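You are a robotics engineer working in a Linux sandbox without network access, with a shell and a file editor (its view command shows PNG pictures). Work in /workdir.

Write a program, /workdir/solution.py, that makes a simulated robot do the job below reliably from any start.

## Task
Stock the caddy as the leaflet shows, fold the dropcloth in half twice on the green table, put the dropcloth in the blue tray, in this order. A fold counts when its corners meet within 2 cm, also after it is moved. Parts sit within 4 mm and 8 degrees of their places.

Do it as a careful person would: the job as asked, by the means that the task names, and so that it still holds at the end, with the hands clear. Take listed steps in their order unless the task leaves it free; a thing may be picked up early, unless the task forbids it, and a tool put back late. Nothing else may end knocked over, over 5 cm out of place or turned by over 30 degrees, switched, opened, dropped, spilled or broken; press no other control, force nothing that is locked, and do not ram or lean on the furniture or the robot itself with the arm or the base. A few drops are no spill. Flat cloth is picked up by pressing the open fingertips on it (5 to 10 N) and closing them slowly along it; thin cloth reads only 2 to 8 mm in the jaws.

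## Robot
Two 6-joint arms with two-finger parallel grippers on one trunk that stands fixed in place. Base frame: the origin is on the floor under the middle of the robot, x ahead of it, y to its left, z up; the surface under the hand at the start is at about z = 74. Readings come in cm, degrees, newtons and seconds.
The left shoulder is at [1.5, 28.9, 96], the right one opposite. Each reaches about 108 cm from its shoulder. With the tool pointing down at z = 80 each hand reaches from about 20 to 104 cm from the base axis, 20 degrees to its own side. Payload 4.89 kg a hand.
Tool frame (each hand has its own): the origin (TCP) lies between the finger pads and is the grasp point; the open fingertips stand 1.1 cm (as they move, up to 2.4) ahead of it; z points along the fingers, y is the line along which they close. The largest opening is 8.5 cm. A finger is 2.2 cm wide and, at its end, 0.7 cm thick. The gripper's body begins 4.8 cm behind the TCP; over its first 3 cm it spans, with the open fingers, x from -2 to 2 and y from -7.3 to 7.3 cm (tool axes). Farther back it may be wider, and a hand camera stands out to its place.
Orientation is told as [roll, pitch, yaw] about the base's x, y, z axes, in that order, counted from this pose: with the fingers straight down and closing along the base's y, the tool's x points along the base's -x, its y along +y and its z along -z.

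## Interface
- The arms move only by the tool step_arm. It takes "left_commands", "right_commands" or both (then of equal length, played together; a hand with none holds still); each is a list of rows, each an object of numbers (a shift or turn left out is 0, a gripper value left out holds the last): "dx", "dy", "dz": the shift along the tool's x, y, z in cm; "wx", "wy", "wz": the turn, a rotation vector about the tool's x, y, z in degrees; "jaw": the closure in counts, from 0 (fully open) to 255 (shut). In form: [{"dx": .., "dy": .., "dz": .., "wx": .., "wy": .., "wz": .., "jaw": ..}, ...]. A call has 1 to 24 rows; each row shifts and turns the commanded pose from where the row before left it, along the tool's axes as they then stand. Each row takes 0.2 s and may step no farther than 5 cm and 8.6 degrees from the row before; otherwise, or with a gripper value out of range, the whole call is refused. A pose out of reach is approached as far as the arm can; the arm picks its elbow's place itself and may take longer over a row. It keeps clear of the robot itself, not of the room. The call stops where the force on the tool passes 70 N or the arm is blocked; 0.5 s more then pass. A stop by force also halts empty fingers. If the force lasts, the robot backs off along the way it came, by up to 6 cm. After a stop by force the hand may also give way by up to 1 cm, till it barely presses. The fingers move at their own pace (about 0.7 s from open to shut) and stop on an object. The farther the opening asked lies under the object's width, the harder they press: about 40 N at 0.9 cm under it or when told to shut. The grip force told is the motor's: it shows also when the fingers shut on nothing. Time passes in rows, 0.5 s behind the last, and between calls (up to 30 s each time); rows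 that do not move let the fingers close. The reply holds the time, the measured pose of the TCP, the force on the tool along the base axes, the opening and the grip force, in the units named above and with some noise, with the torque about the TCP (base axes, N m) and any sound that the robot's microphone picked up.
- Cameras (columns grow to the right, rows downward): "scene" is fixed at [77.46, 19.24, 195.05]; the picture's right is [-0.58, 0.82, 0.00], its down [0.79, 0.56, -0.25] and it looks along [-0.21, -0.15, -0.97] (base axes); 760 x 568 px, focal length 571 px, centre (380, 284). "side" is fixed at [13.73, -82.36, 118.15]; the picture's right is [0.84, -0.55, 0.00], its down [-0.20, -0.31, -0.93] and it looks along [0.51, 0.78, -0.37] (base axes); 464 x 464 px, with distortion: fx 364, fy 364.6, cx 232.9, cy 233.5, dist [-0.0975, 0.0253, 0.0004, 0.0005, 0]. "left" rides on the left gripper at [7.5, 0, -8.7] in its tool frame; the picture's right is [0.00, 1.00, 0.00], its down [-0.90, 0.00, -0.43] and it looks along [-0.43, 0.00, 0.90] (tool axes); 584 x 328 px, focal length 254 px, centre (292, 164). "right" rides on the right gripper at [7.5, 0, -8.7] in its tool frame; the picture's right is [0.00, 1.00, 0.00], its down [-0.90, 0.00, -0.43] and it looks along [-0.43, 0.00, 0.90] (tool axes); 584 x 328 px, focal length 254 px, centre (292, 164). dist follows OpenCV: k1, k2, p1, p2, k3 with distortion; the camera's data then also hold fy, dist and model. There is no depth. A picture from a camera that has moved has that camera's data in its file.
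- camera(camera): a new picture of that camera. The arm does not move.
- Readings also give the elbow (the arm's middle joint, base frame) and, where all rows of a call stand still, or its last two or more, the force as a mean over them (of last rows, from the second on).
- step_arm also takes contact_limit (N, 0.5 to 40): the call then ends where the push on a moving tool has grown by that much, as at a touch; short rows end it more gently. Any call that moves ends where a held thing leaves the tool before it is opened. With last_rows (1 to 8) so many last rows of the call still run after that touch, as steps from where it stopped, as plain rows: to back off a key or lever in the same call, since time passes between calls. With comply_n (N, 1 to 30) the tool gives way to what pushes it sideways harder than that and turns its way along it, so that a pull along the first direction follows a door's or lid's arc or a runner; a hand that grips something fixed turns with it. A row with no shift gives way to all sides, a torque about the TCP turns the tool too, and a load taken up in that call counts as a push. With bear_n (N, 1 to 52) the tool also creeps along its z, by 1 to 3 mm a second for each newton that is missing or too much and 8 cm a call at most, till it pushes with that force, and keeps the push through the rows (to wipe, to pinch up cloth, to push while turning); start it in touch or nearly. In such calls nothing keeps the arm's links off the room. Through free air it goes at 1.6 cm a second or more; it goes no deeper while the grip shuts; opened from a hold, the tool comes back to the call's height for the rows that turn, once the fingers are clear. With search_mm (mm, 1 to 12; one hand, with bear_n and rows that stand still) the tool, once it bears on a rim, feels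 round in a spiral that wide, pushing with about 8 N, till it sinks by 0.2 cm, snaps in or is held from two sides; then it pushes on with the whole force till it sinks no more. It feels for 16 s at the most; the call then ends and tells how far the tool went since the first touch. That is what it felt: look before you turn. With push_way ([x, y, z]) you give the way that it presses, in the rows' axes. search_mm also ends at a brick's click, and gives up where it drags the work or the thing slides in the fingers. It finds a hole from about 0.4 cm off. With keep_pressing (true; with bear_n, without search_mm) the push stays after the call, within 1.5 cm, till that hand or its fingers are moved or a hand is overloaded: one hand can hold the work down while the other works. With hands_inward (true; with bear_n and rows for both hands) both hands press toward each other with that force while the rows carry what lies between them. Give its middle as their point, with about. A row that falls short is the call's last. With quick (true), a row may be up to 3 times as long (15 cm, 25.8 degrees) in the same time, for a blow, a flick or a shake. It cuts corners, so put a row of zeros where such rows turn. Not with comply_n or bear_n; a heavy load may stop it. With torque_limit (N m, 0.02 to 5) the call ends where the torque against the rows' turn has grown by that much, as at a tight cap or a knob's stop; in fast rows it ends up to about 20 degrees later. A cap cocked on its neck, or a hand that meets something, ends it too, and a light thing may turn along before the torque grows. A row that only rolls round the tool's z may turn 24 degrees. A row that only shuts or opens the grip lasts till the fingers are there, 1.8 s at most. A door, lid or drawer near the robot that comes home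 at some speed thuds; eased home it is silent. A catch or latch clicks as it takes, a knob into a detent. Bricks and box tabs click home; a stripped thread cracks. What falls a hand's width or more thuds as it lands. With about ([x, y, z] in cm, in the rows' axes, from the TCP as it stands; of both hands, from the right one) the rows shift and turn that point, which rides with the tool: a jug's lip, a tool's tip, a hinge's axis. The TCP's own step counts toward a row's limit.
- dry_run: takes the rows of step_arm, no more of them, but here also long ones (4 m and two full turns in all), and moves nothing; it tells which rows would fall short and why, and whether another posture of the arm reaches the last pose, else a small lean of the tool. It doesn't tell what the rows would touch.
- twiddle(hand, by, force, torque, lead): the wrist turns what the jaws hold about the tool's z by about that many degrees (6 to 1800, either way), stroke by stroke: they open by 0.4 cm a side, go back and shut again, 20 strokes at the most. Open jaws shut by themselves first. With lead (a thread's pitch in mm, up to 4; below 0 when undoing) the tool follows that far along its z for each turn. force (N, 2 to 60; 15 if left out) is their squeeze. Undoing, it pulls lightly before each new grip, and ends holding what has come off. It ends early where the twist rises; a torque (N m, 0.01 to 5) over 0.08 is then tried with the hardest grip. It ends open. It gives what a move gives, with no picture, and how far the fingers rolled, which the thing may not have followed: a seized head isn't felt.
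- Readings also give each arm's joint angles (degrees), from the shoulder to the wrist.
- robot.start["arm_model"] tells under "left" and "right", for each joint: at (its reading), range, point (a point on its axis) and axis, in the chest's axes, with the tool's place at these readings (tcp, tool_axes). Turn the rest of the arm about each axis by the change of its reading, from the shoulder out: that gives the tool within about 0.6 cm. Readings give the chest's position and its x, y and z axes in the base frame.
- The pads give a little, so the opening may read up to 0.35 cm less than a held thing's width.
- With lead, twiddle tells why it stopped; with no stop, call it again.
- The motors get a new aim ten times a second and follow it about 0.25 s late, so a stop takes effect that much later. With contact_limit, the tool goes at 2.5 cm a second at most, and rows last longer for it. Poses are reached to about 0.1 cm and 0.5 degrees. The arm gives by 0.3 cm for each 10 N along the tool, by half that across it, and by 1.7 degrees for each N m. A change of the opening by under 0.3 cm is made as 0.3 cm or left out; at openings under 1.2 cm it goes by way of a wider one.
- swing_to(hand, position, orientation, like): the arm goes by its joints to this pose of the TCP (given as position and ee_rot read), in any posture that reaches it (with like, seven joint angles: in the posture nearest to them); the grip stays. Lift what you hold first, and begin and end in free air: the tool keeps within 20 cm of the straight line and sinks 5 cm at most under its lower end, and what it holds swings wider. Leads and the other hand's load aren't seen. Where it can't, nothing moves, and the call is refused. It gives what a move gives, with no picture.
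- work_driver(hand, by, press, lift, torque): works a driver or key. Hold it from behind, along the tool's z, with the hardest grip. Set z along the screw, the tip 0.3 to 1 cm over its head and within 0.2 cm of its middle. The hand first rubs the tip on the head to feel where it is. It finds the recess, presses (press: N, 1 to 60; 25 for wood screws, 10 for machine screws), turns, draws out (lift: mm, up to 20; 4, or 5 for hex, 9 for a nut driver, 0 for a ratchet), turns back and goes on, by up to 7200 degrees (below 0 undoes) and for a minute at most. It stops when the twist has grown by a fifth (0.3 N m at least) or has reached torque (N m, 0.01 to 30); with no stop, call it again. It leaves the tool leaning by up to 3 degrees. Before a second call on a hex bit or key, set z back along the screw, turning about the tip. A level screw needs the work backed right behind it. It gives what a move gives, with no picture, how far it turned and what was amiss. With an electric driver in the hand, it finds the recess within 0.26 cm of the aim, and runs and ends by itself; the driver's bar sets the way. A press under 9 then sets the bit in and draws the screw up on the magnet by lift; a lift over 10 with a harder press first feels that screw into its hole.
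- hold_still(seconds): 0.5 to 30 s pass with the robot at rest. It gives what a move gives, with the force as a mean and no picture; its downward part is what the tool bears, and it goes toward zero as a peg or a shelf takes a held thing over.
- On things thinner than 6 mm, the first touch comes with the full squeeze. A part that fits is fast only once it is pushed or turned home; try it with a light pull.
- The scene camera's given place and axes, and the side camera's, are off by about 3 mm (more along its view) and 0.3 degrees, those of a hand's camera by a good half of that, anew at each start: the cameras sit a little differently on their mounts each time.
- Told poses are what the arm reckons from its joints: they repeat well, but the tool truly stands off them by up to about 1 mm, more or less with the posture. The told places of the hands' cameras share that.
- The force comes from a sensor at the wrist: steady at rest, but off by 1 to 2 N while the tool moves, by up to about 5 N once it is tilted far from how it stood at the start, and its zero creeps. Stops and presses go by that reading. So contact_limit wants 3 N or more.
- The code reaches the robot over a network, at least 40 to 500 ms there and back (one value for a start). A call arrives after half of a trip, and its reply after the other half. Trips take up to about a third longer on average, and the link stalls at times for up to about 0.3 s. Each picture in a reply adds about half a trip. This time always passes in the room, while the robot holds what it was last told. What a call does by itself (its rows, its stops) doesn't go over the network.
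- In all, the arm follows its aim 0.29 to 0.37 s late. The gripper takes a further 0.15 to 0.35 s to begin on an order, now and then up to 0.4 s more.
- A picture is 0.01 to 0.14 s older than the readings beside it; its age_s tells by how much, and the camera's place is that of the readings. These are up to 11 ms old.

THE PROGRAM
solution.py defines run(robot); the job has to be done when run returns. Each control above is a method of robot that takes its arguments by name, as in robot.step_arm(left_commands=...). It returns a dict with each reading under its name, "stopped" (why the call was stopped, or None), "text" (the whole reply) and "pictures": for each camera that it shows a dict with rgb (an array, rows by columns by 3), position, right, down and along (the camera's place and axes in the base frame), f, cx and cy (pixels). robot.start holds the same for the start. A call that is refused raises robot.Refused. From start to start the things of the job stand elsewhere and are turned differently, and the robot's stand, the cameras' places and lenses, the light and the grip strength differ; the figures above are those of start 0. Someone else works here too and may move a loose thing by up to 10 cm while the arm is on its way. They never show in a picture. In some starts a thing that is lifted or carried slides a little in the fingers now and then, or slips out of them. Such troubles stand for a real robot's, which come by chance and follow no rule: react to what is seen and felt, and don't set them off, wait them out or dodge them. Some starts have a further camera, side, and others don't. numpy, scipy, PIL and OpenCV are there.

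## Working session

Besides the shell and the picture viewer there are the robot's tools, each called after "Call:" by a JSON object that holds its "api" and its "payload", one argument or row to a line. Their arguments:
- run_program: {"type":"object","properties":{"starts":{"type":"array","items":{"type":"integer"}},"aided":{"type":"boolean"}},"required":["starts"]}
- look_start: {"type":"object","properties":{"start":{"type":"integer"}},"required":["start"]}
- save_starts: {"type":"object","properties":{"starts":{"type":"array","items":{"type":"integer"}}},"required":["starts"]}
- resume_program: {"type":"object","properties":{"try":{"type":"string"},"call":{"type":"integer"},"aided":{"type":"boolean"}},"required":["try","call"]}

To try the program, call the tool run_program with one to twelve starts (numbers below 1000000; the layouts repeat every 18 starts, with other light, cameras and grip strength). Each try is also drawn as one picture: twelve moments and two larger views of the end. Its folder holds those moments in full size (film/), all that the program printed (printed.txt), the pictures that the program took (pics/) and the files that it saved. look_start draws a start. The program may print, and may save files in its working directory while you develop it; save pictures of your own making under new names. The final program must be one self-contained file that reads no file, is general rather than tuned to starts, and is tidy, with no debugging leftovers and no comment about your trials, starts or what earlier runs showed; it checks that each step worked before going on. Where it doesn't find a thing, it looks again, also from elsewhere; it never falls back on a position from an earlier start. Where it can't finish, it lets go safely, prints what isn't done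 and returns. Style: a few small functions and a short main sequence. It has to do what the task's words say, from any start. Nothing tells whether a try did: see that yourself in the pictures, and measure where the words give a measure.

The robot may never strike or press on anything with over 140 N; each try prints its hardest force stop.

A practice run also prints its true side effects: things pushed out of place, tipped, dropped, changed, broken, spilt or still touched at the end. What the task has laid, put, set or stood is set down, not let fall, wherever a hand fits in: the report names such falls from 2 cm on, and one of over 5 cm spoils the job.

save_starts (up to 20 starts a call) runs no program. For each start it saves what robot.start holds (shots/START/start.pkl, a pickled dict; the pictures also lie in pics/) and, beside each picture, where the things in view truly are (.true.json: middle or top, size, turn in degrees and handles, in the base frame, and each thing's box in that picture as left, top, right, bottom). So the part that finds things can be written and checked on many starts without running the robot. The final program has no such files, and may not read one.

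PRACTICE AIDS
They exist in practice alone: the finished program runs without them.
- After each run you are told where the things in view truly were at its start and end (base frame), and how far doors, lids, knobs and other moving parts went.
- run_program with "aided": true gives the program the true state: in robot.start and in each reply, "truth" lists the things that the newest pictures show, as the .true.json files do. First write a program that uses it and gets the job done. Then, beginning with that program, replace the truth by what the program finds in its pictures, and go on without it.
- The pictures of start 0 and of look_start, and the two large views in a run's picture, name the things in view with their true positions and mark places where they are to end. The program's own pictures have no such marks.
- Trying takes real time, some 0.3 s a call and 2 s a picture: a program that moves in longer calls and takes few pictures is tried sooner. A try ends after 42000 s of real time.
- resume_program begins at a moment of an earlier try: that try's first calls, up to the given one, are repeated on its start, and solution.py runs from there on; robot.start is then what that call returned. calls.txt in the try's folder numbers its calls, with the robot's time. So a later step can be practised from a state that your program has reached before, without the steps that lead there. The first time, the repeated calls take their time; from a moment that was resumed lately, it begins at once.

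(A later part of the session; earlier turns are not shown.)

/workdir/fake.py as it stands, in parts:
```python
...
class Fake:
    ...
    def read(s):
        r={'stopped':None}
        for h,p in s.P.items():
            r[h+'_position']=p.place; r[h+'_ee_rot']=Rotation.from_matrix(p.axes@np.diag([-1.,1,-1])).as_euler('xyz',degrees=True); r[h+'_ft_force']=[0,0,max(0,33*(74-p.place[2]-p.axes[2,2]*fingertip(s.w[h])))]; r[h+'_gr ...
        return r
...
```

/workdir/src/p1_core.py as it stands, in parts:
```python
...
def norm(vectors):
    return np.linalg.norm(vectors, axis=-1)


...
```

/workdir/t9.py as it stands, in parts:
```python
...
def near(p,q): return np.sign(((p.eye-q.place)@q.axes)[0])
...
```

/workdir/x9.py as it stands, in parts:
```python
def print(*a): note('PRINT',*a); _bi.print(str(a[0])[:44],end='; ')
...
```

```bash
cd /workdir; cat t59.py; python3 t59.py 036 | cut -c1-220; grep -H "^FOLD\|^STATE [12]" runs/036_*/log.txt | sed 's/runs.036_start//; s/.log.txt//' | paste - - | cut -c1-150
```

```text
import re,sys,glob,numpy as np
def cl(l): return np.array([list(map(float,m.split())) for m in re.findall(r'\(([-\d. ]+)\)',l)[:4]])
for f in sorted(sum([glob.glob(f'runs/{r}_start*/log.txt') for r in sys.argv[1:]],[])):
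    L=open(f).read().split('\n'); st=None
    for i,l in enumerate(L):
        if l.startswith('CLOTH state'): c=cl(l)
        if l.startswith('STATE'):
            if st=='p': print('   ->',l)
            st=l.startswith('STATE 0 True')
        if l.startswith('PINCH') and st is True:
            st='p'; near=c[np.argsort(c[:,0])[:2],:2]; near=near[np.argsort(-near[:,1])]; u=near[0]-near[1]; W=np.linalg.norm(u); u/=W; v=np.array([u[1],-u[0]])
            out=f[5:18]+' W %.1f'%W
            for k,m in enumerate(re.findall(r'\((\w) \[([^\]]*)\] (\S+) (\S+) ([\d.]+)\)',l)):
                p=np.array(list(map(float,m[1].split())))-near[k]; out+='  %s along %.2f in %.2f'%(m[0],p@v,abs(p@u))
            g=[re.search(r'F (\[.*?\]) w (\S+ \S+)',x).groups() for x in L[i-8:i] if re.match(r'  > play \w 1\d',x)]
            print(out,g,end='')
036_start150/ W 34.9  l along 25.28 in 1.97  r along 25.39 in 2.02 [('[2.1, -0.5, 6.9]', '0.43 4.1'), ('[1.1, 1.1, 6.7]', '0.53 4.8')]   -> STATE 1 True ERR1 0.67
036_start151/ W 34.8  l along 24.86 in 1.83  r along 24.97 in 2.25 [('[0.9, 1.1, 6.4]', '0.23 32.7'), ('[-0.6, 1.6, 8.8]', '0.68 9.1')]   -> STATE 1 False ERR1 2.87
036_start151/ W 35.0  l along 25.04 in 2.25  r along 24.49 in 1.58 [('[1.7, 0.9, 5.7]', '0.23 32.8'), ('[0.3, -0.7, 7.1]', '0.36 4.5')]   -> STATE 1 True ERR1 0.96
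036_start153/ W 34.2  l along 24.85 in 1.61  r along 25.00 in 2.15 [('[-2.2, -1.6, 9.5]', '0.24 10.7'), ('[0.2, 0.6, 5.3]', '0.44 2.3')]   -> STATE 1 False ERR1 4.19
036_start153/ W 35.5  l along 25.26 in 2.27  r along 24.91 in 1.64 [('[-0.8, -0.4, 8.3]', '0.65 3.5'), ('[-3.2, 0.4, 8.0]', '0.56 3.0')]   -> STATE 0 False 
036_start153/ W 35.3  l along 25.12 in 2.03  r along 24.97 in 1.82 [('[0.1, 0.0, 8.2]', '0.65 4.8'), ('[-0.5, 1.6, 7.0]', '0.68 4.0')]   -> STATE 1 True ERR1 0.81
036_start154/ W 35.6  l along 24.92 in 1.91  r along 24.94 in 2.18 [('[0.2, -1.1, 7.4]', '0.59 4.7'), ('[1.4, 0.1, 6.8]', '0.59 4.6')]   -> STATE 1 False ERR1 3.40
036_start154/ W 35.5  l along 24.97 in 2.00  r along 24.80 in 1.78 [('[1.5, 0.3, 5.2]', '0.43 4.9'), ('[1.6, 0.0, 7.7]', '0.53 5.0')]   -> STATE 1 True ERR1 0.88
036_start155/ W 34.7  l along 25.18 in 1.87  r along 25.46 in 2.26 [('[-0.7, -1.1, 2.4]', '3.2 0.0')]   -> STATE 0 False 
036_start156/ W 33.3  l along 25.41 in 1.71  r along 24.98 in 1.54 [('[-0.4, -0.6, 8.4]', '0.71 4.4'), ('[1.1, -0.2, 9.9]', '0.69 4.4')]   -> STATE 1 True ERR1 0.58
036_start157/ W 34.9  l along 25.05 in 2.31  r along 25.03 in 1.95 [('[1.2, 0.8, 7.2]', '0.43 2.8'), ('[1.1, 0.2, 6.3]', '0.39 2.8')]   -> STATE 1 True ERR1 0.46
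036_start157/ W 34.8  l along 24.96 in 2.63  r along 24.89 in 1.95 [('[0.1, 0.8, 6.8]', '0.31 2.4'), ('[1.8, 0.2, 5.1]', '0.31 2.6')]   -> STATE 1 True ERR1 1.01
036_start157/ W 34.6  l along 24.92 in 2.40  r along 25.01 in 2.14 [('[0.6, -0.5, 6.2]', '0.39 3.6'), ('[3.5, 0.8, 8.9]', '0.59 5.2')]   -> STATE 1 True ERR1 0.24
036_start158/ W 35.9  l along 25.19 in 2.42  r along 25.05 in 1.75 [('[0.8, 0.1, 8.5]', '0.53 5.3'), ('[1.9, 0.5, 5.5]', '0.24 35.9')]   -> STATE 1 True ERR1 0.41
036_start158/ W 35.7  l along 25.26 in 2.66  r along 24.63 in 1.50 [('[1.7, -0.2, 8.1]', '0.53 4.0'), ('[-0.5, -1.1, 9.4]', '0.28 13.1')]   -> STATE 1 False ERR1 3.93
036_start159/ W 35.2  l along 24.46 in 1.42  r along 24.99 in 2.57 [('[-1.9, 0.2, 7.3]', '0.32 5.6'), ('[-0.1, -0.6, 4.9]', '0.27 7.6')]   -> STATE 1 False ERR1 4.44
036_start160/ W 34.9  l along 25.02 in 2.16  r along 25.38 in 2.29 [('[-0.2, 0.5, 6.1]', '0.56 3.3'), ('[1.6, -0.7, 5.7]', '0.68 3.0')]   -> STATE 1 True ERR1 0.75
036_start161/ W 35.0  l along 24.69 in 1.64  r along 25.06 in 2.47 [('[-1.5, -0.6, 6.9]', '0.23 41.5'), ('[1.3, 0.8, 6.4]', '0.48 4.4')]   -> STATE 1 False ERR1 4.82
036_start161/ W 35.6  l along 25.01 in 2.20  r along 24.85 in 2.06 [('[1.3, -0.9, 6.0]', '0.23 41.6'), ('[1.5, -0.7, 9.3]', '0.23 41.5')]   -> STATE 1 True ERR1 2.44
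150:FOLD 1 [25.39 25.47] [35.66 34.97] 0.49 apart 0.40	150:STATE 1 True ERR1 0.67
150:FOLD 2 [17.74 18.27] [25.89 26.07] 0.36 apart 0.86	150:STATE 2 True ERR2 1.36
151:FOLD 1 [25.6  25.73] [37.23 35.45] 1.48 apart 1.92	151:STATE 1 False ERR1 2.87
151:FOLD 1 [25.6  25.67] [36.04 35.51] 0.44 apart 0.94	151:STATE 1 True ERR1 0.96
151:FOLD 2 [17.81 18.34] [25.72 25.88] 0.34 apart 0.92	151:STATE 2 True ERR2 1.28
153:FOLD 1 [26.55 25.43] [38.18 35.75] 2.53 apart 3.06	153:STATE 1 False ERR1 4.19
153:FOLD 1 [25.64 25.31] [36.34 35.34] 0.52 apart 0.95	153:STATE 1 True ERR1 0.81
153:FOLD 2 [17.45 17.94] [25.93 25.82] 0.33 apart 0.60	153:STATE 2 True ERR2 1.80
154:FOLD 1 [25.74 25.31] [37.69 35.67] 1.87 apart 2.26	154:STATE 1 False ERR1 3.40
154:FOLD 1 [25.65 25.64] [36.56 35.67] 0.53 apart 1.32	154:STATE 1 True ERR1 0.88
154:FOLD 2 [17.79 18.91] [26.57 25.47] 0.91 apart 1.82	154:STATE 2 True ERR2 4.01
156:FOLD 1 [25.65 25.69] [35.98 35.48] 0.35 apart 0.97	156:STATE 1 True ERR1 0.58
156:FOLD 2 [17.97 18.27] [26.22 26.  ] 0.27 apart 1.24	156:STATE 2 True ERR2 1.12
157:FOLD 1 [25.48 25.64] [35.56 35.89] 0.47 apart 0.62	157:STATE 1 True ERR1 0.46
157:FOLD 2 [18.12 18.35] [26.75 25.09] 0.97 apart 1.79	157:STATE 2 True ERR2 1.32
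157:FOLD 1 [25.56 25.72] [35.8 35.8] 0.58 apart 0.84	157:STATE 1 True ERR1 1.01
157:FOLD 1 [21.9 19.7] [14.81 20.76] 2.53 apart 0.00	157:STATE 1 False ERR1 10.75
157:FOLD 1 [25.44 25.65] [35.47 35.89] 0.48 apart 0.59	157:STATE 1 True ERR1 0.24
157:FOLD 2 [18.01 18.13] [26.32 25.37] 0.42 apart 1.24	157:STATE 2 True ERR2 1.58
158:FOLD 1 [25.15 25.69] [35.81 35.8 ] 0.35 apart 0.54	158:STATE 1 True ERR1 0.41
158:FOLD 2 [18.06 16.93] [27.8  25.74] 1.49 apart 2.44	158:STATE 2 False ERR2 2.86
158:FOLD 1 [24.93 26.16] [37.08 34.39] 1.70 apart 1.82	158:STATE 1 False ERR1 3.93
159:FOLD 1 [27.29 25.43] [37.89 35.74] 2.20 apart 3.27	159:STATE 1 False ERR1 4.44
160:FOLD 1 [25.58 25.93] [35.31 35.89] 0.40 apart 1.00	160:STATE 1 True ERR1 0.75
160:FOLD 1 [12.86 28.63] [18.61 13.72] 3.16 apart 3.38	160:STATE 1 False ERR1 2.13
161:FOLD 1 [27.14 25.32] [38.68 35.56] 2.96 apart 3.74	161:STATE 1 False ERR1 4.82
161:FOLD 1 [25.66 25.58] [35.76 34.95] 0.70 apart 0.78	161:STATE 1 True ERR1 2.44
161:FOLD 1 [23.93 18.59] [15.5  12.72] 2.89 apart 0.00	161:STATE 1 False ERR1 2.33
```

```bash
cd /workdir; cat > t72.py <<'E'
import re,sys,glob,numpy as np
def cl(l): return np.array([list(map(float,m.split())) for m in re.findall(r'\(([-\d. ]+)\)',l)[:4]])
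rows=[]
for f in sorted(sum([glob.glob(f'runs/{r}_start*/log.txt') for r in sys.argv[1:]],[])):
    L=open(f).read().split('\n'); st=None
    for i,l in enumerate(L):
        if l.startswith('  snap'): sn=int(l.split()[1])
        if l.startswith('CLOTH state'): c=cl(l)
        if l.startswith('STATE'):
            if st=='p' and l.startswith('STATE 1'):
                iL,iR=ids; fL,fR=[[j for j in ((k+1)%4,(k-1)%4) if j not in ids][0] for k in ids]
                dL,dR=c[fL]-c[iL],c[fR]-c[iR]
                rows.append((al[0],out+' | far-near L %5.1f %5.1f R %5.1f %5.1f  %s'%(*dL[:2],*dR[:2],l.split()[-1])))
            st=l.startswith('STATE 0 True')
        if l.startswith('PINCH') and st is True:
            st='p'; ids=np.argsort(c[:,0])[:2]; ids=ids[np.argsort(-c[ids,1])]; near=c[ids,:2]; u=near[0]-near[1]; W=np.linalg.norm(u); u/=W; v=np.array([u[1],-u[0]])
            out=f[5:8]+f[14:17]+' #%3d c%d%d W %.1f'%(sn,*ids,W); al=[]
            for k,m in enumerate(re.findall(r'\((\w) \[([^\]]*)\] (\S+) (\S+) ([\d.]+)\)',l)):
                p=np.array(list(map(float,m[1].split())))-near[k]; out+='  %s %.2f in %.2f y%4.0f w%s'%(m[0],p@v,abs(p@u),float(m[2]),m[3]); al.append(p@v)
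for a,r in sorted(rows): print(r)
E
python3 t72.py 026 027 036
```

```text
036159 # 66 c12 W 35.2  l 24.46 in 1.42 y  87 w0.27  r 24.99 in 2.57 y -93 w0.27 | far-near L  -3.8  -2.3 R  -0.1  -2.7  4.44
036161 # 65 c12 W 35.0  l 24.69 in 1.64 y  90 w0.23  r 25.06 in 2.47 y -90 w0.23 | far-near L  -3.6  -3.2 R   0.1  -3.4  4.82
026120 #100 c30 W 35.6  l 24.70 in 1.31 y 100 w0.24  r 25.21 in 2.42 y -80 w0.24 | far-near L  -3.9  -2.9 R   0.4  -2.4  4.86
027131 # 79 c12 W 35.4  l 24.80 in 1.94 y  95 w0.23  r 25.17 in 2.28 y -85 w0.23 | far-near L  -2.4  -1.4 R   0.1  -1.6  2.79
036153 # 88 c12 W 34.2  l 24.85 in 1.61 y  96 w0.24  r 25.00 in 2.15 y -84 w0.24 | far-near L  -3.5  -2.3 R  -0.2  -3.1  4.19
026117 # 66 c30 W 35.6  l 24.85 in 1.64 y  98 w0.23  r 25.22 in 2.24 y -82 w0.23 | far-near L  -0.2   0.1 R   0.0   0.3  0.93
036151 # 79 c12 W 34.8  l 24.86 in 1.83 y  93 w0.23  r 24.97 in 2.25 y -87 w0.20 | far-near L  -0.5   2.4 R  -1.8   1.8  2.87
027138 # 68 c12 W 34.9  l 24.89 in 2.15 y  87 w0.25  r 25.10 in 2.24 y -93 w0.25 | far-near L  -0.5  -0.7 R  -0.1  -0.8  0.86
036157 #140 c30 W 34.6  l 24.92 in 2.40 y  88 w0.23  r 25.01 in 2.14 y -92 w0.23 | far-near L   0.1   0.1 R   0.0   0.0  0.24
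027142 # 99 c30 W 34.9  l 24.92 in 1.35 y 102 w0.24  r 24.96 in 2.13 y -78 w0.24 | far-near L   0.2   0.3 R  -0.3   0.0  0.88
036154 # 65 c30 W 35.6  l 24.92 in 1.91 y 107 w0.25  r 24.94 in 2.18 y -73 w0.25 | far-near L   0.0   2.0 R  -2.5   2.3  3.40
027134 # 73 c12 W 35.0  l 24.94 in 1.78 y 102 w0.24  r 25.05 in 2.32 y -78 w0.24 | far-near L  -3.1  -1.6 R   0.2  -1.3  3.54
026108 # 80 c12 W 35.7  l 24.96 in 2.07 y  86 w0.24  r 24.98 in 1.98 y -94 w0.24 | far-near L   0.3   0.5 R   0.0   1.1  1.10
036157 #108 c30 W 34.8  l 24.96 in 2.63 y  89 w0.23  r 24.89 in 1.95 y -91 w0.23 | far-near L   0.0   0.6 R  -1.0   0.1  1.01
036154 #107 c03 W 35.5  l 24.97 in 2.00 y 109 w0.25  r 24.80 in 1.78 y -71 w0.25 | far-near L  -0.3  -0.8 R   0.0  -0.6  0.88
036161 # 87 c03 W 35.6  l 25.01 in 2.20 y  86 w0.23  r 24.85 in 2.06 y -94 w0.23 | far-near L  -0.1   0.7 R  -2.3   0.8  2.44
036160 # 78 c21 W 34.9  l 25.02 in 2.16 y  85 w0.24  r 25.38 in 2.29 y -95 w0.24 | far-near L   0.7   0.2 R   0.6  -0.2  0.75
027132 # 67 c12 W 35.3  l 25.02 in 1.32 y  91 w0.24  r 25.34 in 2.09 y -89 w0.24 | far-near L  -0.1   0.0 R  -0.1  -0.2  0.71
036151 #110 c21 W 35.0  l 25.04 in 2.25 y  92 w0.23  r 24.49 in 1.58 y -88 w0.23 | far-near L  -0.3  -0.3 R  -0.5  -0.8  0.96
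036157 # 69 c12 W 34.9  l 25.05 in 2.31 y  90 w0.23  r 25.03 in 1.95 y -90 w0.23 | far-near L  -0.1   0.1 R  -0.1  -0.4  0.46
027134 #101 c30 W 34.8  l 25.06 in 1.99 y 103 w0.24  r 24.97 in 1.92 y -77 w0.19 | far-near L   0.0  -0.8 R  -0.3  -1.0  1.06
027133 # 92 c12 W 34.8  l 25.08 in 2.43 y  90 w0.23  r 24.96 in 1.69 y -90 w0.23 | far-near L   0.4   0.0 R  -0.2   0.2  1.72
027142 # 71 c21 W 35.6  l 25.08 in 2.12 y  95 w0.19  r 25.16 in 2.04 y -85 w0.24 | far-near L  -2.2  -3.0 R  -0.1  -2.4  3.73
036153 #131 c21 W 35.3  l 25.12 in 2.03 y 102 w0.24  r 24.97 in 1.82 y -78 w0.24 | far-near L   0.0  -0.5 R   0.1  -0.8  0.81
027133 #134 c12 W 35.4  l 25.13 in 2.58 y  97 w0.23  r 24.77 in 1.57 y -83 w0.16 | far-near L   0.0   0.4 R  -0.4   1.0  1.47
036158 #105 c30 W 35.9  l 25.19 in 2.42 y  97 w0.24  r 25.05 in 1.75 y -83 w0.24 | far-near L   0.2  -0.3 R   0.1   0.3  0.41
027132 # 93 c03 W 35.6  l 25.20 in 1.94 y  93 w0.24  r 25.32 in 1.92 y -87 w0.24 | far-near L  -0.1  -0.4 R   0.4  -0.2  0.46
027137 # 81 c21 W 35.3  l 25.20 in 2.09 y  89 w0.24  r 25.20 in 1.98 y -91 w0.24 | far-near L  -0.1  -0.5 R  -0.1  -0.7  0.73
026109 # 65 c30 W 35.9  l 25.20 in 2.11 y  92 w0.29  r 25.14 in 2.60 y -88 w0.29 | far-near L   0.1  -0.1 R   0.1   0.7  0.71
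026120 # 66 c30 W 35.8  l 25.23 in 2.45 y  96 w0.24  r 25.16 in 1.91 y -84 w0.24 | far-near L   0.3   2.7 R  -3.8   3.3  5.04
027143 # 67 c12 W 35.5  l 25.25 in 2.06 y  84 w0.24  r 25.07 in 2.10 y -96 w0.24 | far-near L   0.2  -0.6 R   0.5  -0.6  0.84
036158 #139 c03 W 35.7  l 25.26 in 2.66 y  83 w0.21  r 24.63 in 1.50 y -97 w0.24 | far-near L   0.6   1.7 R  -3.4   1.8  3.93
036150 # 89 c12 W 34.9  l 25.28 in 1.97 y  97 w0.25  r 25.39 in 2.02 y -83 w0.25 | far-near L  -0.2   0.5 R   0.0  -0.2  0.67
027126 # 83 c12 W 35.1  l 25.35 in 2.12 y 106 w0.23  r 25.24 in 2.12 y -74 w0.23 | far-near L  -0.2   0.6 R  -0.1   0.7  0.94
036156 # 76 c03 W 33.3  l 25.41 in 1.71 y  85 w0.24  r 24.98 in 1.54 y -95 w0.24 | far-near L   0.1  -0.3 R   0.3  -0.3  0.58
027130 #116 c03 W 34.6  l 25.53 in 2.45 y  87 w0.24  r 25.02 in 1.98 y -93 w0.24 | far-near L   1.9  -1.4 R   0.0  -0.2  2.41
```

```bash
cd /workdir; cat > t73.py <<'E'
import re,sys,glob,numpy as np
def cl(l): return np.array([list(map(float,m.split())) for m in re.findall(r'\(([-\d. ]+)\)',l)[:4]])
rows=[]
for f in sorted(sum([glob.glob(f'runs/{r}_start*/log.txt') for r in sys.argv[1:]],[])):
    L=open(f).read().split('\n'); st=None; cp=None
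    for i,l in enumerate(L):
        if l.startswith('  snap'): sn=int(l.split()[1])
        if l.startswith('CLOTH state'): c=cl(l)
        if l.startswith('CLOTH pinched'): cp=cl(l)
        if l.startswith('STATE'):
            if st=='p' and l.startswith('STATE 1'):
                dL,dR=c[far[0]]-c[ids[0]],c[far[1]]-c[ids[1]]
                for k in (0,1): rows.append((al[k],out[k]+' | %5.1f %s'%((dL,dR)[k][0],'BAD' if abs((dL,dR)[k][0])>1.5 else '')))
            st=l.startswith('STATE 0 True')
        if l.startswith('PINCH') and st is True and cp is not None:
            st='p'; ids=np.argsort(c[:,0])[:2]; ids=ids[np.argsort(-c[ids,1])]; near=c[ids,:2]; u=near[0]-near[1]; W=np.linalg.norm(u); u/=W; v=np.array([u[1],-u[0]])
            far=[[j for j in ((k+1)%4,(k-1)%4) if j not in ids][0] for k in ids]; out=[]; al=[]
            for k,m in enumerate(re.findall(r'\((\w) \[([^\]]*)\] (\S+) (\S+) ([\d.]+)\)',l)):
                p=np.array(list(map(float,m[1].split())))-near[k]; al.append(p@v); d=(cp-c)[:,:2]
                out.append(f[5:8]+f[14:17]+' #%3d %s %.2f in %.2f  near moved %.1f %.1f far %.1f %.1f  dist after %.1f'%(sn,m[0],p@v,abs(p@u),d[ids[k]]@v,d[ids[k]]@u,d[far[k]]@v,d[far[k]]@u,p@v-d[ids[k]]@v))
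for a,r in sorted(rows): print(r)
E
python3 t73.py 027 036
```

```text
036159 # 66 l 24.46 in 1.42  near moved 3.0 0.7 far -1.8 -0.4  dist after 21.5 |  -3.8 BAD
036151 #110 r 24.49 in 1.58  near moved 2.0 0.1 far -2.3 -0.4  dist after 22.5 |  -0.5 
036158 #139 r 24.63 in 1.50  near moved 3.6 -0.6 far -1.5 -0.1  dist after 21.1 |  -3.4 BAD
036161 # 65 l 24.69 in 1.64  near moved 3.1 0.7 far -1.5 -0.3  dist after 21.6 |  -3.6 BAD
027133 #134 r 24.77 in 1.57  near moved 2.1 -0.4 far -2.1 0.2  dist after 22.7 |  -0.4 
036154 #107 r 24.80 in 1.78  near moved 1.8 0.0 far -1.3 -1.8  dist after 23.0 |   0.0 
027131 # 79 l 24.80 in 1.94  near moved 5.1 1.0 far -0.9 2.8  dist after 19.7 |  -2.4 BAD
036153 # 88 l 24.85 in 1.61  near moved 3.0 0.3 far -1.5 -0.3  dist after 21.8 |  -3.5 BAD
036161 # 87 r 24.85 in 2.06  near moved 2.0 -0.2 far -3.2 -0.9  dist after 22.8 |  -2.3 BAD
036151 # 79 l 24.86 in 1.83  near moved 2.1 -1.1 far -1.6 -0.3  dist after 22.8 |  -0.5 
027138 # 68 l 24.89 in 2.15  near moved 2.0 0.1 far -2.0 0.3  dist after 22.9 |  -0.5 
036157 #108 r 24.89 in 1.95  near moved 2.0 -0.3 far -2.9 0.2  dist after 22.9 |  -1.0 
036157 #140 l 24.92 in 2.40  near moved 2.0 0.2 far -2.6 0.5  dist after 22.9 |   0.1 
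027142 # 99 l 24.92 in 1.35  near moved 2.0 0.1 far -3.4 0.5  dist after 23.0 |   0.2 
036154 # 65 l 24.92 in 1.91  near moved 1.4 -1.6 far -2.7 0.3  dist after 23.5 |   0.0 
027134 # 73 l 24.94 in 1.78  near moved 4.9 0.8 far -2.5 -0.1  dist after 20.1 |  -3.1 BAD
036154 # 65 r 24.94 in 2.18  near moved 3.2 -1.5 far -2.9 -0.1  dist after 21.7 |  -2.5 BAD
027142 # 99 r 24.96 in 2.13  near moved 1.9 -0.2 far -2.6 0.0  dist after 23.1 |  -0.3 
027133 # 92 r 24.96 in 1.69  near moved 2.1 -0.3 far -2.6 -0.5  dist after 22.9 |  -0.2 
036157 #108 l 24.96 in 2.63  near moved 2.0 0.0 far -2.7 0.1  dist after 23.0 |   0.0 
027134 #101 r 24.97 in 1.92  near moved 2.1 -0.4 far -2.4 0.1  dist after 22.9 |  -0.3 
036153 #131 r 24.97 in 1.82  near moved 1.9 -0.0 far -2.4 0.2  dist after 23.0 |   0.1 
036151 # 79 r 24.97 in 2.25  near moved 3.3 -1.0 far -1.8 -0.3  dist after 21.7 |  -1.8 BAD
036154 #107 l 24.97 in 2.00  near moved 1.9 0.1 far -2.9 0.6  dist after 23.0 |  -0.3 
036156 # 76 r 24.98 in 1.54  near moved 1.9 -0.1 far -2.9 -0.5  dist after 23.1 |   0.3 
036159 # 66 r 24.99 in 2.57  near moved 1.7 0.8 far -2.6 -0.4  dist after 23.3 |  -0.1 
036153 # 88 r 25.00 in 2.15  near moved 1.8 0.6 far -2.9 -0.3  dist after 23.2 |  -0.2 
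036157 #140 r 25.01 in 2.14  near moved 2.0 -0.0 far -2.9 -0.2  dist after 23.0 |   0.0 
036161 # 87 l 25.01 in 2.20  near moved 2.1 -0.2 far -3.1 -1.0  dist after 22.9 |  -0.1 
036160 # 78 l 25.02 in 2.16  near moved 1.9 0.1 far -2.0 0.2  dist after 23.1 |   0.7 
027132 # 67 l 25.02 in 1.32  near moved 2.0 -0.1 far -2.6 0.4  dist after 23.0 |  -0.1 
027130 #116 r 25.02 in 1.98  near moved 1.9 -0.0 far -2.0 -0.2  dist after 23.1 |   0.0 
036157 # 69 r 25.03 in 1.95  near moved 1.9 -0.1 far -2.6 0.1  dist after 23.1 |  -0.1 
036151 #110 l 25.04 in 2.25  near moved 1.9 0.1 far -2.7 0.3  dist after 23.1 |  -0.3 
036158 #105 r 25.05 in 1.75  near moved 1.9 -0.1 far -2.7 0.0  dist after 23.2 |   0.1 
027134 # 73 r 25.05 in 2.32  near moved 1.7 0.9 far -2.5 0.1  dist after 23.3 |   0.2 
036157 # 69 l 25.05 in 2.31  near moved 2.0 0.1 far -2.8 0.1  dist after 23.1 |  -0.1 
027134 #101 l 25.06 in 1.99  near moved 2.1 0.1 far -2.6 0.1  dist after 23.0 |   0.0 
036161 # 65 r 25.06 in 2.47  near moved 2.2 0.6 far -2.9 -0.1  dist after 22.9 |   0.1 
027143 # 67 r 25.07 in 2.10  near moved 1.8 -0.0 far -2.7 0.0  dist after 23.3 |   0.5 
027133 # 92 l 25.08 in 2.43  near moved 2.1 0.3 far -2.5 0.1  dist after 23.0 |   0.4 
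027142 # 71 l 25.08 in 2.12  near moved 4.5 1.9 far -1.5 0.3  dist after 20.6 |  -2.2 BAD
027138 # 68 r 25.10 in 2.24  near moved 2.0 -0.1 far -2.4 0.3  dist after 23.1 |  -0.1 
036153 #131 l 25.12 in 2.03  near moved 2.2 0.1 far -2.9 0.2  dist after 23.0 |   0.0 
027133 #134 l 25.13 in 2.58  near moved 2.0 -0.3 far -2.9 0.2  dist after 23.2 |   0.0 
027142 # 71 r 25.16 in 2.04  near moved 1.7 2.0 far -2.5 -0.3  dist after 23.5 |  -0.1 
027131 # 79 r 25.17 in 2.28  near moved 1.8 1.1 far -2.8 0.1  dist after 23.4 |   0.1 
036158 #105 l 25.19 in 2.42  near moved 2.1 -0.2 far -2.5 0.3  dist after 23.1 |   0.2 
027132 # 93 l 25.20 in 1.94  near moved 2.0 0.2 far -2.8 0.2  dist after 23.2 |  -0.1 
027137 # 81 l 25.20 in 2.09  near moved 2.2 0.0 far -2.5 0.2  dist after 23.0 |  -0.1 
027137 # 81 r 25.20 in 1.98  near moved 2.1 0.0 far -2.7 0.2  dist after 23.1 |  -0.1 
027126 # 83 r 25.24 in 2.12  near moved 2.0 -0.2 far -2.6 0.0  dist after 23.2 |  -0.1 
027143 # 67 l 25.25 in 2.06  near moved 2.0 0.1 far -2.6 0.0  dist after 23.3 |   0.2 
036158 #139 l 25.26 in 2.66  near moved 2.1 -0.6 far -0.4 -0.0  dist after 23.2 |   0.6 
036150 # 89 l 25.28 in 1.97  near moved 2.1 -0.0 far -2.6 0.6  dist after 23.2 |  -0.2 
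027132 # 93 r 25.32 in 1.92  near moved 2.0 0.1 far -2.2 0.1  dist after 23.3 |   0.4 
027132 # 67 r 25.34 in 2.09  near moved 2.2 -0.1 far -2.4 0.1  dist after 23.1 |  -0.1 
027126 # 83 l 25.35 in 2.12  near moved 2.1 -0.1 far -2.4 0.2  dist after 23.3 |  -0.2 
036160 # 78 r 25.38 in 2.29  near moved 2.0 -0.2 far -2.7 0.0  dist after 23.3 |   0.6 
036150 # 89 r 25.39 in 2.02  near moved 2.2 -0.1 far -2.7 0.3  dist after 23.2 |   0.0 
036156 # 76 l 25.41 in 1.71  near moved 2.2 0.2 far -2.5 -0.5  dist after 23.2 |   0.1 
027130 #116 l 25.53 in 2.45  near moved 2.3 0.4 far -2.2 0.0  dist after 23.2 |   1.9 BAD
```

```bash
cd /workdir; cat t45.py; cat > t74.py <<'E'
import re,sys,glob,numpy as np
np.set_printoptions(precision=1,suppress=True,linewidth=200)
def cl(l): return np.array([list(map(float,m.split())) for m in re.findall(r'\(([-\d. ]+)\)',l)[:4]])
for f in sorted(sum([glob.glob(f'runs/{r}_start*/log.txt') for r in sys.argv[1:]],[])):
    L=open(f).read().split('\n'); on=False
    for i,l in enumerate(L):
        if l.startswith('  snap'): sn=int(l.split()[1])
        if l.startswith('CLOTH state'): c=cl(l)
        if l.startswith('STATE'):
            if on: print('    ->',l)
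            on=l.startswith('STATE 1 True')
            if on: c0=c; o=np.argsort(-c[:,1]); print(f[5:17],l[13:],'corners',[(int(k),c[k].tolist()) for k in o])
        if on:
            if l.startswith('PINCH') or l.startswith('FIN') or l.startswith('PRINT'): print('    ',l[:90])
            if l.startswith('PLAN'): print('    ',re.sub(r'\s+',' ',l)[19:60],l.split('(')[-1])
            if l.startswith('CLOTH') and l.split()[1] in('pinched','fin'): print('     #%d'%sn,l.split()[1],(cl(l)-c0)[o,:2].tolist().__repr__() and np.round((cl(l)-c0)[o,:2],1).tolist())
E
python3 t74.py 036 | cut -c1-200
```

```text
exec(open('dv.py').read())
import sys
# usage: ncols zoom run:snap ...  full frames
ims=[]; z=float(sys.argv[2])
for a in sys.argv[3:]:
    run,ns=a.split(':')
    for n in ns.split(','):
        f=glob.glob(f'runs/{run}*/snap{int(n):03d}*.pkl')[0]; d=pickle.load(open(f,'rb')); im=bgr(d); p=P(d)
        im=(255*(im/255)**0.75).astype(np.uint8); im=cv2.resize(im,None,fx=z,fy=z,interpolation=cv2.INTER_AREA if z<1 else cv2.INTER_CUBIC)
        for t in thing(d,'dropcloth'):
            for u,v in p.pixels(np.array(t['own_corners'])): cv2.circle(im,(int(u*z),int(v*z)),3,(255,0,255),1)
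        cv2.putText(im,'%s %s %s %s w%.2f'%(run[-3:],n,d['tag'],d['hand'][0],d['w']),(4,14),0,0.5,(255,255,255)); ims.append(im)
n=int(sys.argv[1])
while len(ims)%n: ims.append(ims[0]*0)
cv2.imwrite('v/a.png',np.vstack([np.hstack(ims[i:i+n]) for i in range(0,len(ims),n)]))
036_start150 ERR1 0.67 corners [(0, [46.0, 25.5, 74.2]), (1, [46.2, 25.0, 74.6]), (2, [45.7, -9.8, 74.3]), (3, [45.7, -10.0, 74.1])]
     ([74.12 7.25] [52.69 7.56]) 0 21.83 ([32. 90.00 90.00)
     #93 pinched [[1.3, -0.2], [1.2, -0.1], [1.2, 0.2], [1.3, 0.2]]
     PINCH ((l [69.12  7.33] -0.83 0.68 7.60)) False 
     #94 fin [[5.2, -3.3], [5.2, -3.2], [4.8, 3.7], [4.8, 3.7]]
     #95 fin [[4.3, -5.1], [4.3, -5.0], [4.2, 4.9], [4.2, 4.9]]
     FIN 0.68 0.65 
    -> STATE 2 True ERR2 1.36
036_start151 ERR1 0.96 corners [(2, [37.9, 24.2, 74.7]), (3, [37.6, 23.9, 74.2]), (1, [38.5, -10.6, 74.3]), (0, [38.0, -11.4, 74.1])]
     ([66.18 6.67] [44.55 6.45]) 0 22.03 ([19. 90.00 90.00)
     #114 pinched [[1.3, -0.2], [1.3, -0.1], [1.3, 0.1], [1.3, 0.1]]
     PINCH ((l [61.18  6.62] 0.59 0.56 5.00)) False 
     #115 fin [[5.3, -3.0], [5.4, -3.0], [5.5, 2.9], [5.5, 2.9]]
     #116 fin [[4.3, -4.8], [4.5, -4.7], [4.3, 5.2], [4.2, 5.3]]
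     FIN 0.52 0.43 
    -> STATE 2 True ERR2 1.28
036_start153 ERR1 0.81 corners [(2, [40.8, 18.6, 74.3]), (3, [40.8, 18.1, 74.1]), (1, [41.1, -16.5, 74.4]), (0, [41.2, -17.3, 74.3])]
     ([69.09 0.75] [47.62 0.7 ]) 0 21.87 ([27. 90.00 90.00)
     #135 pinched [[1.3, -0.1], [1.3, -0.2], [1.4, 0.1], [1.5, 0.1]]
     PINCH ((l [64.09  0.74] 0.12 0.44 24.70)) False 
     #136 fin [[5.2, -3.1], [5.2, -3.1], [5.5, 3.0], [5.5, 2.9]]
     #137 fin [[4.3, -5.2], [4.5, -4.7], [4.2, 6.1], [4.6, 4.9]]
     FIN 0.44 0.44 
    -> STATE 2 True ERR2 1.80
036_start154 ERR1 0.88 corners [(0, [46.0, 16.8, 74.5]), (1, [45.7, 16.0, 74.3]), (3, [45.7, -18.7, 74.3]), (2, [45.7, -19.3, 74.1])]
     ([73.94 -1.75] [52.31 -1.37]) 0 22.04 ([3 90.00 90.00)
     #111 pinched [[1.3, -0.3], [1.3, -0.3], [1.4, 0.1], [1.4, 0.1]]
     PINCH ((l [68.95 -1.66] -1.00 0.43 20.90)) False 
     #112 fin [[5.4, -3.5], [5.4, -3.4], [5.5, 3.1], [5.4, 3.1]]
     #113 fin [[5.5, -3.5], [5.6, -3.4], [5.1, 4.1], [5.5, 3.5]]
     FIN 0.43 0.28 
    -> STATE 2 True ERR2 4.01
036_start156 ERR1 0.58 corners [(0, [45.7, 11.5, 74.4]), (1, [45.8, 11.2, 74.1]), (3, [45.6, -23.9, 74.5]), (2, [45.9, -24.2, 74.1])]
     ([74.14 -6.68] [52.47 -6.47]) 0 22.07 ([3 90.00 90.00)
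     #80 pinched [[1.3, -0.2], [1.3, -0.2], [1.1, 0.0], [1.1, 0.0]]
     PINCH ((l [69.14 -6.63] -0.55 0.56 2.50)) False 
     #81 fin [[5.1, -3.3], [5.2, -3.2], [5.2, 2.7], [5.2, 2.6]]
     #82 fin [[4.2, -5.2], [4.2, -5.1], [4.1, 5.1], [4.0, 4.9]]
     FIN 0.56 0.52 
    -> STATE 2 True ERR2 1.12
036_start157 ERR1 0.46 corners [(0, [37.6, 10.5, 74.1]), (1, [37.7, 10.4, 74.4]), (2, [37.8, -24.6, 74.3]), (3, [37.7, -25.0, 74.1])]
     ([66.04 -6.99] [44.48 -7.13]) 0 21.96 ([1 -90.00 90.00)
     #73 pinched [[1.7, 0.0], [1.6, 0.0], [1.3, 0.2], [1.4, 0.2]]
     PINCH ((l [61.04 -7.02] -179.63 0.20 25.20)) False 
     #74 fin [[5.5, -2.1], [5.6, -2.3], [5.5, 2.7], [5.3, 2.6]]
     #75 fin [[4.1, -4.8], [4.2, -5.2], [4.3, 5.0], [4.1, 4.9]]
     FIN 0.20 0.43 
    -> STATE 2 True ERR2 1.32
036_start157 ERR1 1.01 corners [(2, [37.7, 10.5, 74.1]), (3, [37.7, 9.9, 74.3]), (1, [37.7, -25.1, 74.1]), (0, [38.7, -25.2, 74.2])]
     ([66.12 -7.46] [44.48 -7.46]) 0 22.04 ([1 -90.00 90.00)
     #112 pinched [[1.8, -0.1], [2.0, -0.1], [1.0, 0.2], [1.1, 0.3]]
     PINCH ((l [61.12 -7.46] -180.00 0.20 25.00)) False 
     #113 fin [[6.7, -1.7], [7.0, -1.7], [5.2, 2.7], [5.3, 2.7]]
     PRINT dropcloth: the cloth has slipped out of the fingers
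    -> STATE 1 False ERR1 10.75
036_start157 ERR1 0.24 corners [(2, [37.8, 10.9, 74.5]), (3, [37.7, 10.8, 74.7]), (1, [37.9, -24.5, 74.1]), (0, [37.9, -24.5, 74.3])]
     ([66.19 -6.57] [44.64 -6.76]) 0 21.94 ([1 -90.00 90.00)
     #144 pinched [[1.6, -0.1], [1.5, -0.1], [1.3, 0.1], [1.3, 0.1]]
     PINCH ((l [61.19 -6.61] -179.49 0.55 3.00)) False 
     #145 fin [[5.7, -2.6], [5.7, -2.6], [5.2, 2.9], [5.1, 3.0]]
     #146 fin [[4.3, -5.5], [3.9, -6.8], [4.4, 4.5], [4.4, 4.6]]
     FIN 0.55 0.82 
    -> STATE 2 True ERR2 1.58
036_start158 ERR1 0.41 corners [(3, [40.7, 25.9, 74.3]), (2, [40.9, 25.6, 74.1]), (1, [40.8, -9.5, 74.1]), (0, [40.7, -9.8, 74.3])]
     ([69.02 7.92] [47.6 7.93]) 0 21.82 ([27.6 90.00 90.00)
     #109 pinched [[1.4, -0.1], [1.4, -0.2], [1.3, 0.2], [1.3, 0.2]]
     PINCH ((l [64.02  7.92] -0.02 0.66 5.30)) False 
     #110 fin [[5.3, -3.2], [5.3, -3.2], [5.1, 3.4], [5.1, 3.5]]
     #111 fin [[4.5, -6.1], [4.6, -5.7], [3.5, 7.0], [3.3, 7.0]]
     FIN 0.66 0.59 
    -> STATE 2 False ERR2 2.86
036_start160 ERR1 0.75 corners [(3, [38.9, 21.2, 74.1]), (2, [38.2, 21.0, 74.3]), (1, [37.8, -14.1, 74.1]), (0, [38.4, -14.3, 74.1])]
     ([66.81 3.02] [45.06 3.27]) 0 22.15 ([22. 90.00 90.00)
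     #82 pinched [[1.3, -0.1], [1.4, -0.1], [1.4, -0.1], [1.3, 0.0]]
     PINCH ((l [61.81  3.08] -0.65 0.60 4.00)) False 
     #83 fin [[5.3, -3.2], [5.5, -3.3], [5.5, 2.9], [5.4, 2.9]]
     PRINT dropcloth: the cloth has slipped out of the fingers
    -> STATE 1 False ERR1 2.13
036_start161 ERR1 2.44 corners [(1, [38.3, 25.1, 74.2]), (0, [38.4, 24.4, 74.3]), (2, [38.3, -10.2, 74.1]), (3, [40.6, -11.0, 74.2])]
     ([66.49 8.26] [44.9 7.38]) 0 22.02 ([22.5 90.00 90.00)
     #91 pinched [[1.4, -0.1], [1.4, -0.2], [1.3, 0.2], [1.3, 0.4]]
     PINCH ((l [61.5   8.06] 2.33 0.28 41.70)) False 
     #92 fin [[5.1, -3.5], [5.2, -3.5], [5.4, 3.4], [5.3, 3.4]]
     PRINT dropcloth: the cloth has slipped out of the fingers
    -> STATE 1 False ERR1 2.33
```

```bash
cd /workdir; for s in 157 160 161; do n=$(grep -n "^PRINT.*slipped" runs/036_start$s/log.txt | head -1 | cut -d: -f1); sed -n "$((n-12)),$((n))p" runs/036_start$s/log.txt | grep "  > " | cut -c1-170; echo; done; python3 t45.py 4 0.7 036_start150:94,95 036_start151:115,116 036_start153:136,137 036_start154:112,113 036_start158:110,111 036_start157:145,146 036_start157:113 036_start160:83 036_start161:92 036_start157:74
```

```text
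  > take_fin l 5 [66.09, -7.51, 81.53] [0.0, 0.2, 179.9] F [-2.1, 0.7, 0.0] w 0.2 24.6 t 902.0 8430 
  > take_fin r 5 [44.45, -7.52, 81.53] [0.0, 0.3, 0.0] F [0.5, 0.6, 1.1] w 5.03 0.1 t 902.0 8430 
  > take_fin r 3 [44.46, -7.51, 77.32] [0.0, 0.2, 0.0] F [0.9, -0.2, 0.9] w 5.03 0.1 t 903.5 8447 
  > play r 6 [44.46, -7.51, 77.33] [0.0, 0.2, 0.0] F [0.9, -0.1, 1.0] w 0.0 20.0 t 911.8 8532 
  > lead l 3 [66.06, -7.5, 81.52] [0.0, 0.2, 179.9] F [-2.3, 0.4, -0.1] w 0.2 24.8 t 913.2 8546 
  > lead r 3 [44.42, -7.5, 81.37] [0.1, 0.2, 0.0] F [1.2, 0.5, 0.0] w 0.0 20.1 t 913.2 8546 

  > take_fin l 5 [66.79, 3.01, 81.61] [-0.1, 0.0, -0.6] F [-0.5, 0.5, -0.2] w 0.6 4.1 t 748.2 6962 
  > take_fin r 5 [45.18, 3.33, 81.49] [0.0, -0.1, -0.6] F [-0.2, -0.6, 0.2] w 5.04 0.2 t 748.2 6962 
  > take_fin r 3 [45.2, 3.38, 77.32] [0.0, -0.1, -0.6] F [0.5, -0.8, 0.5] w 5.04 0.0 t 749.8 6982 
  > play r 6 [45.2, 3.38, 77.31] [0.1, -0.1, -0.6] F [0.3, -0.5, 0.1] w 0.64 2.1 t 762.5 7143 
  > lead l 3 [66.75, 3.01, 81.6] [0.0, -0.1, -0.6] F [-0.6, 0.1, 0.1] w 0.6 4.2 t 763.9 7159 
  > lead r 3 [45.16, 3.36, 81.32] [0.0, -0.1, -0.6] F [0.9, -0.3, -0.8] w 0.64 1.8 t 763.9 7159 

  > take_fin l 5 [66.49, 8.21, 81.38] [-0.1, -0.2, 2.4] F [0.0, 0.3, -0.3] w 0.28 42.2 t 884.0 8089 
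  > take_fin r 5 [44.99, 7.27, 81.5] [0.0, 0.3, 2.3] F [-1.0, 0.8, 0.9] w 5.04 0.1 t 884.0 8089 
  > take_fin r 3 [44.98, 7.28, 77.29] [0.0, 0.2, 2.3] F [-0.2, -0.2, 0.9] w 5.04 0.1 t 886.0 8113 
  > play r 6 [44.98, 7.27, 77.33] [0.0, 0.2, 2.3] F [-0.2, 0.0, 1.0] w 0.0 0.1 t 902.8 8308 
  > lead l 3 [66.47, 8.22, 81.36] [-0.1, -0.2, 2.4] F [0.3, -0.1, -0.4] w 0.28 41.7 t 904.4 8325 
  > lead r 3 [45.02, 7.27, 81.37] [0.0, 0.2, 2.3] F [0.0, 0.1, 0.3] w 0.0 0.1 t 904.4 8325 
```

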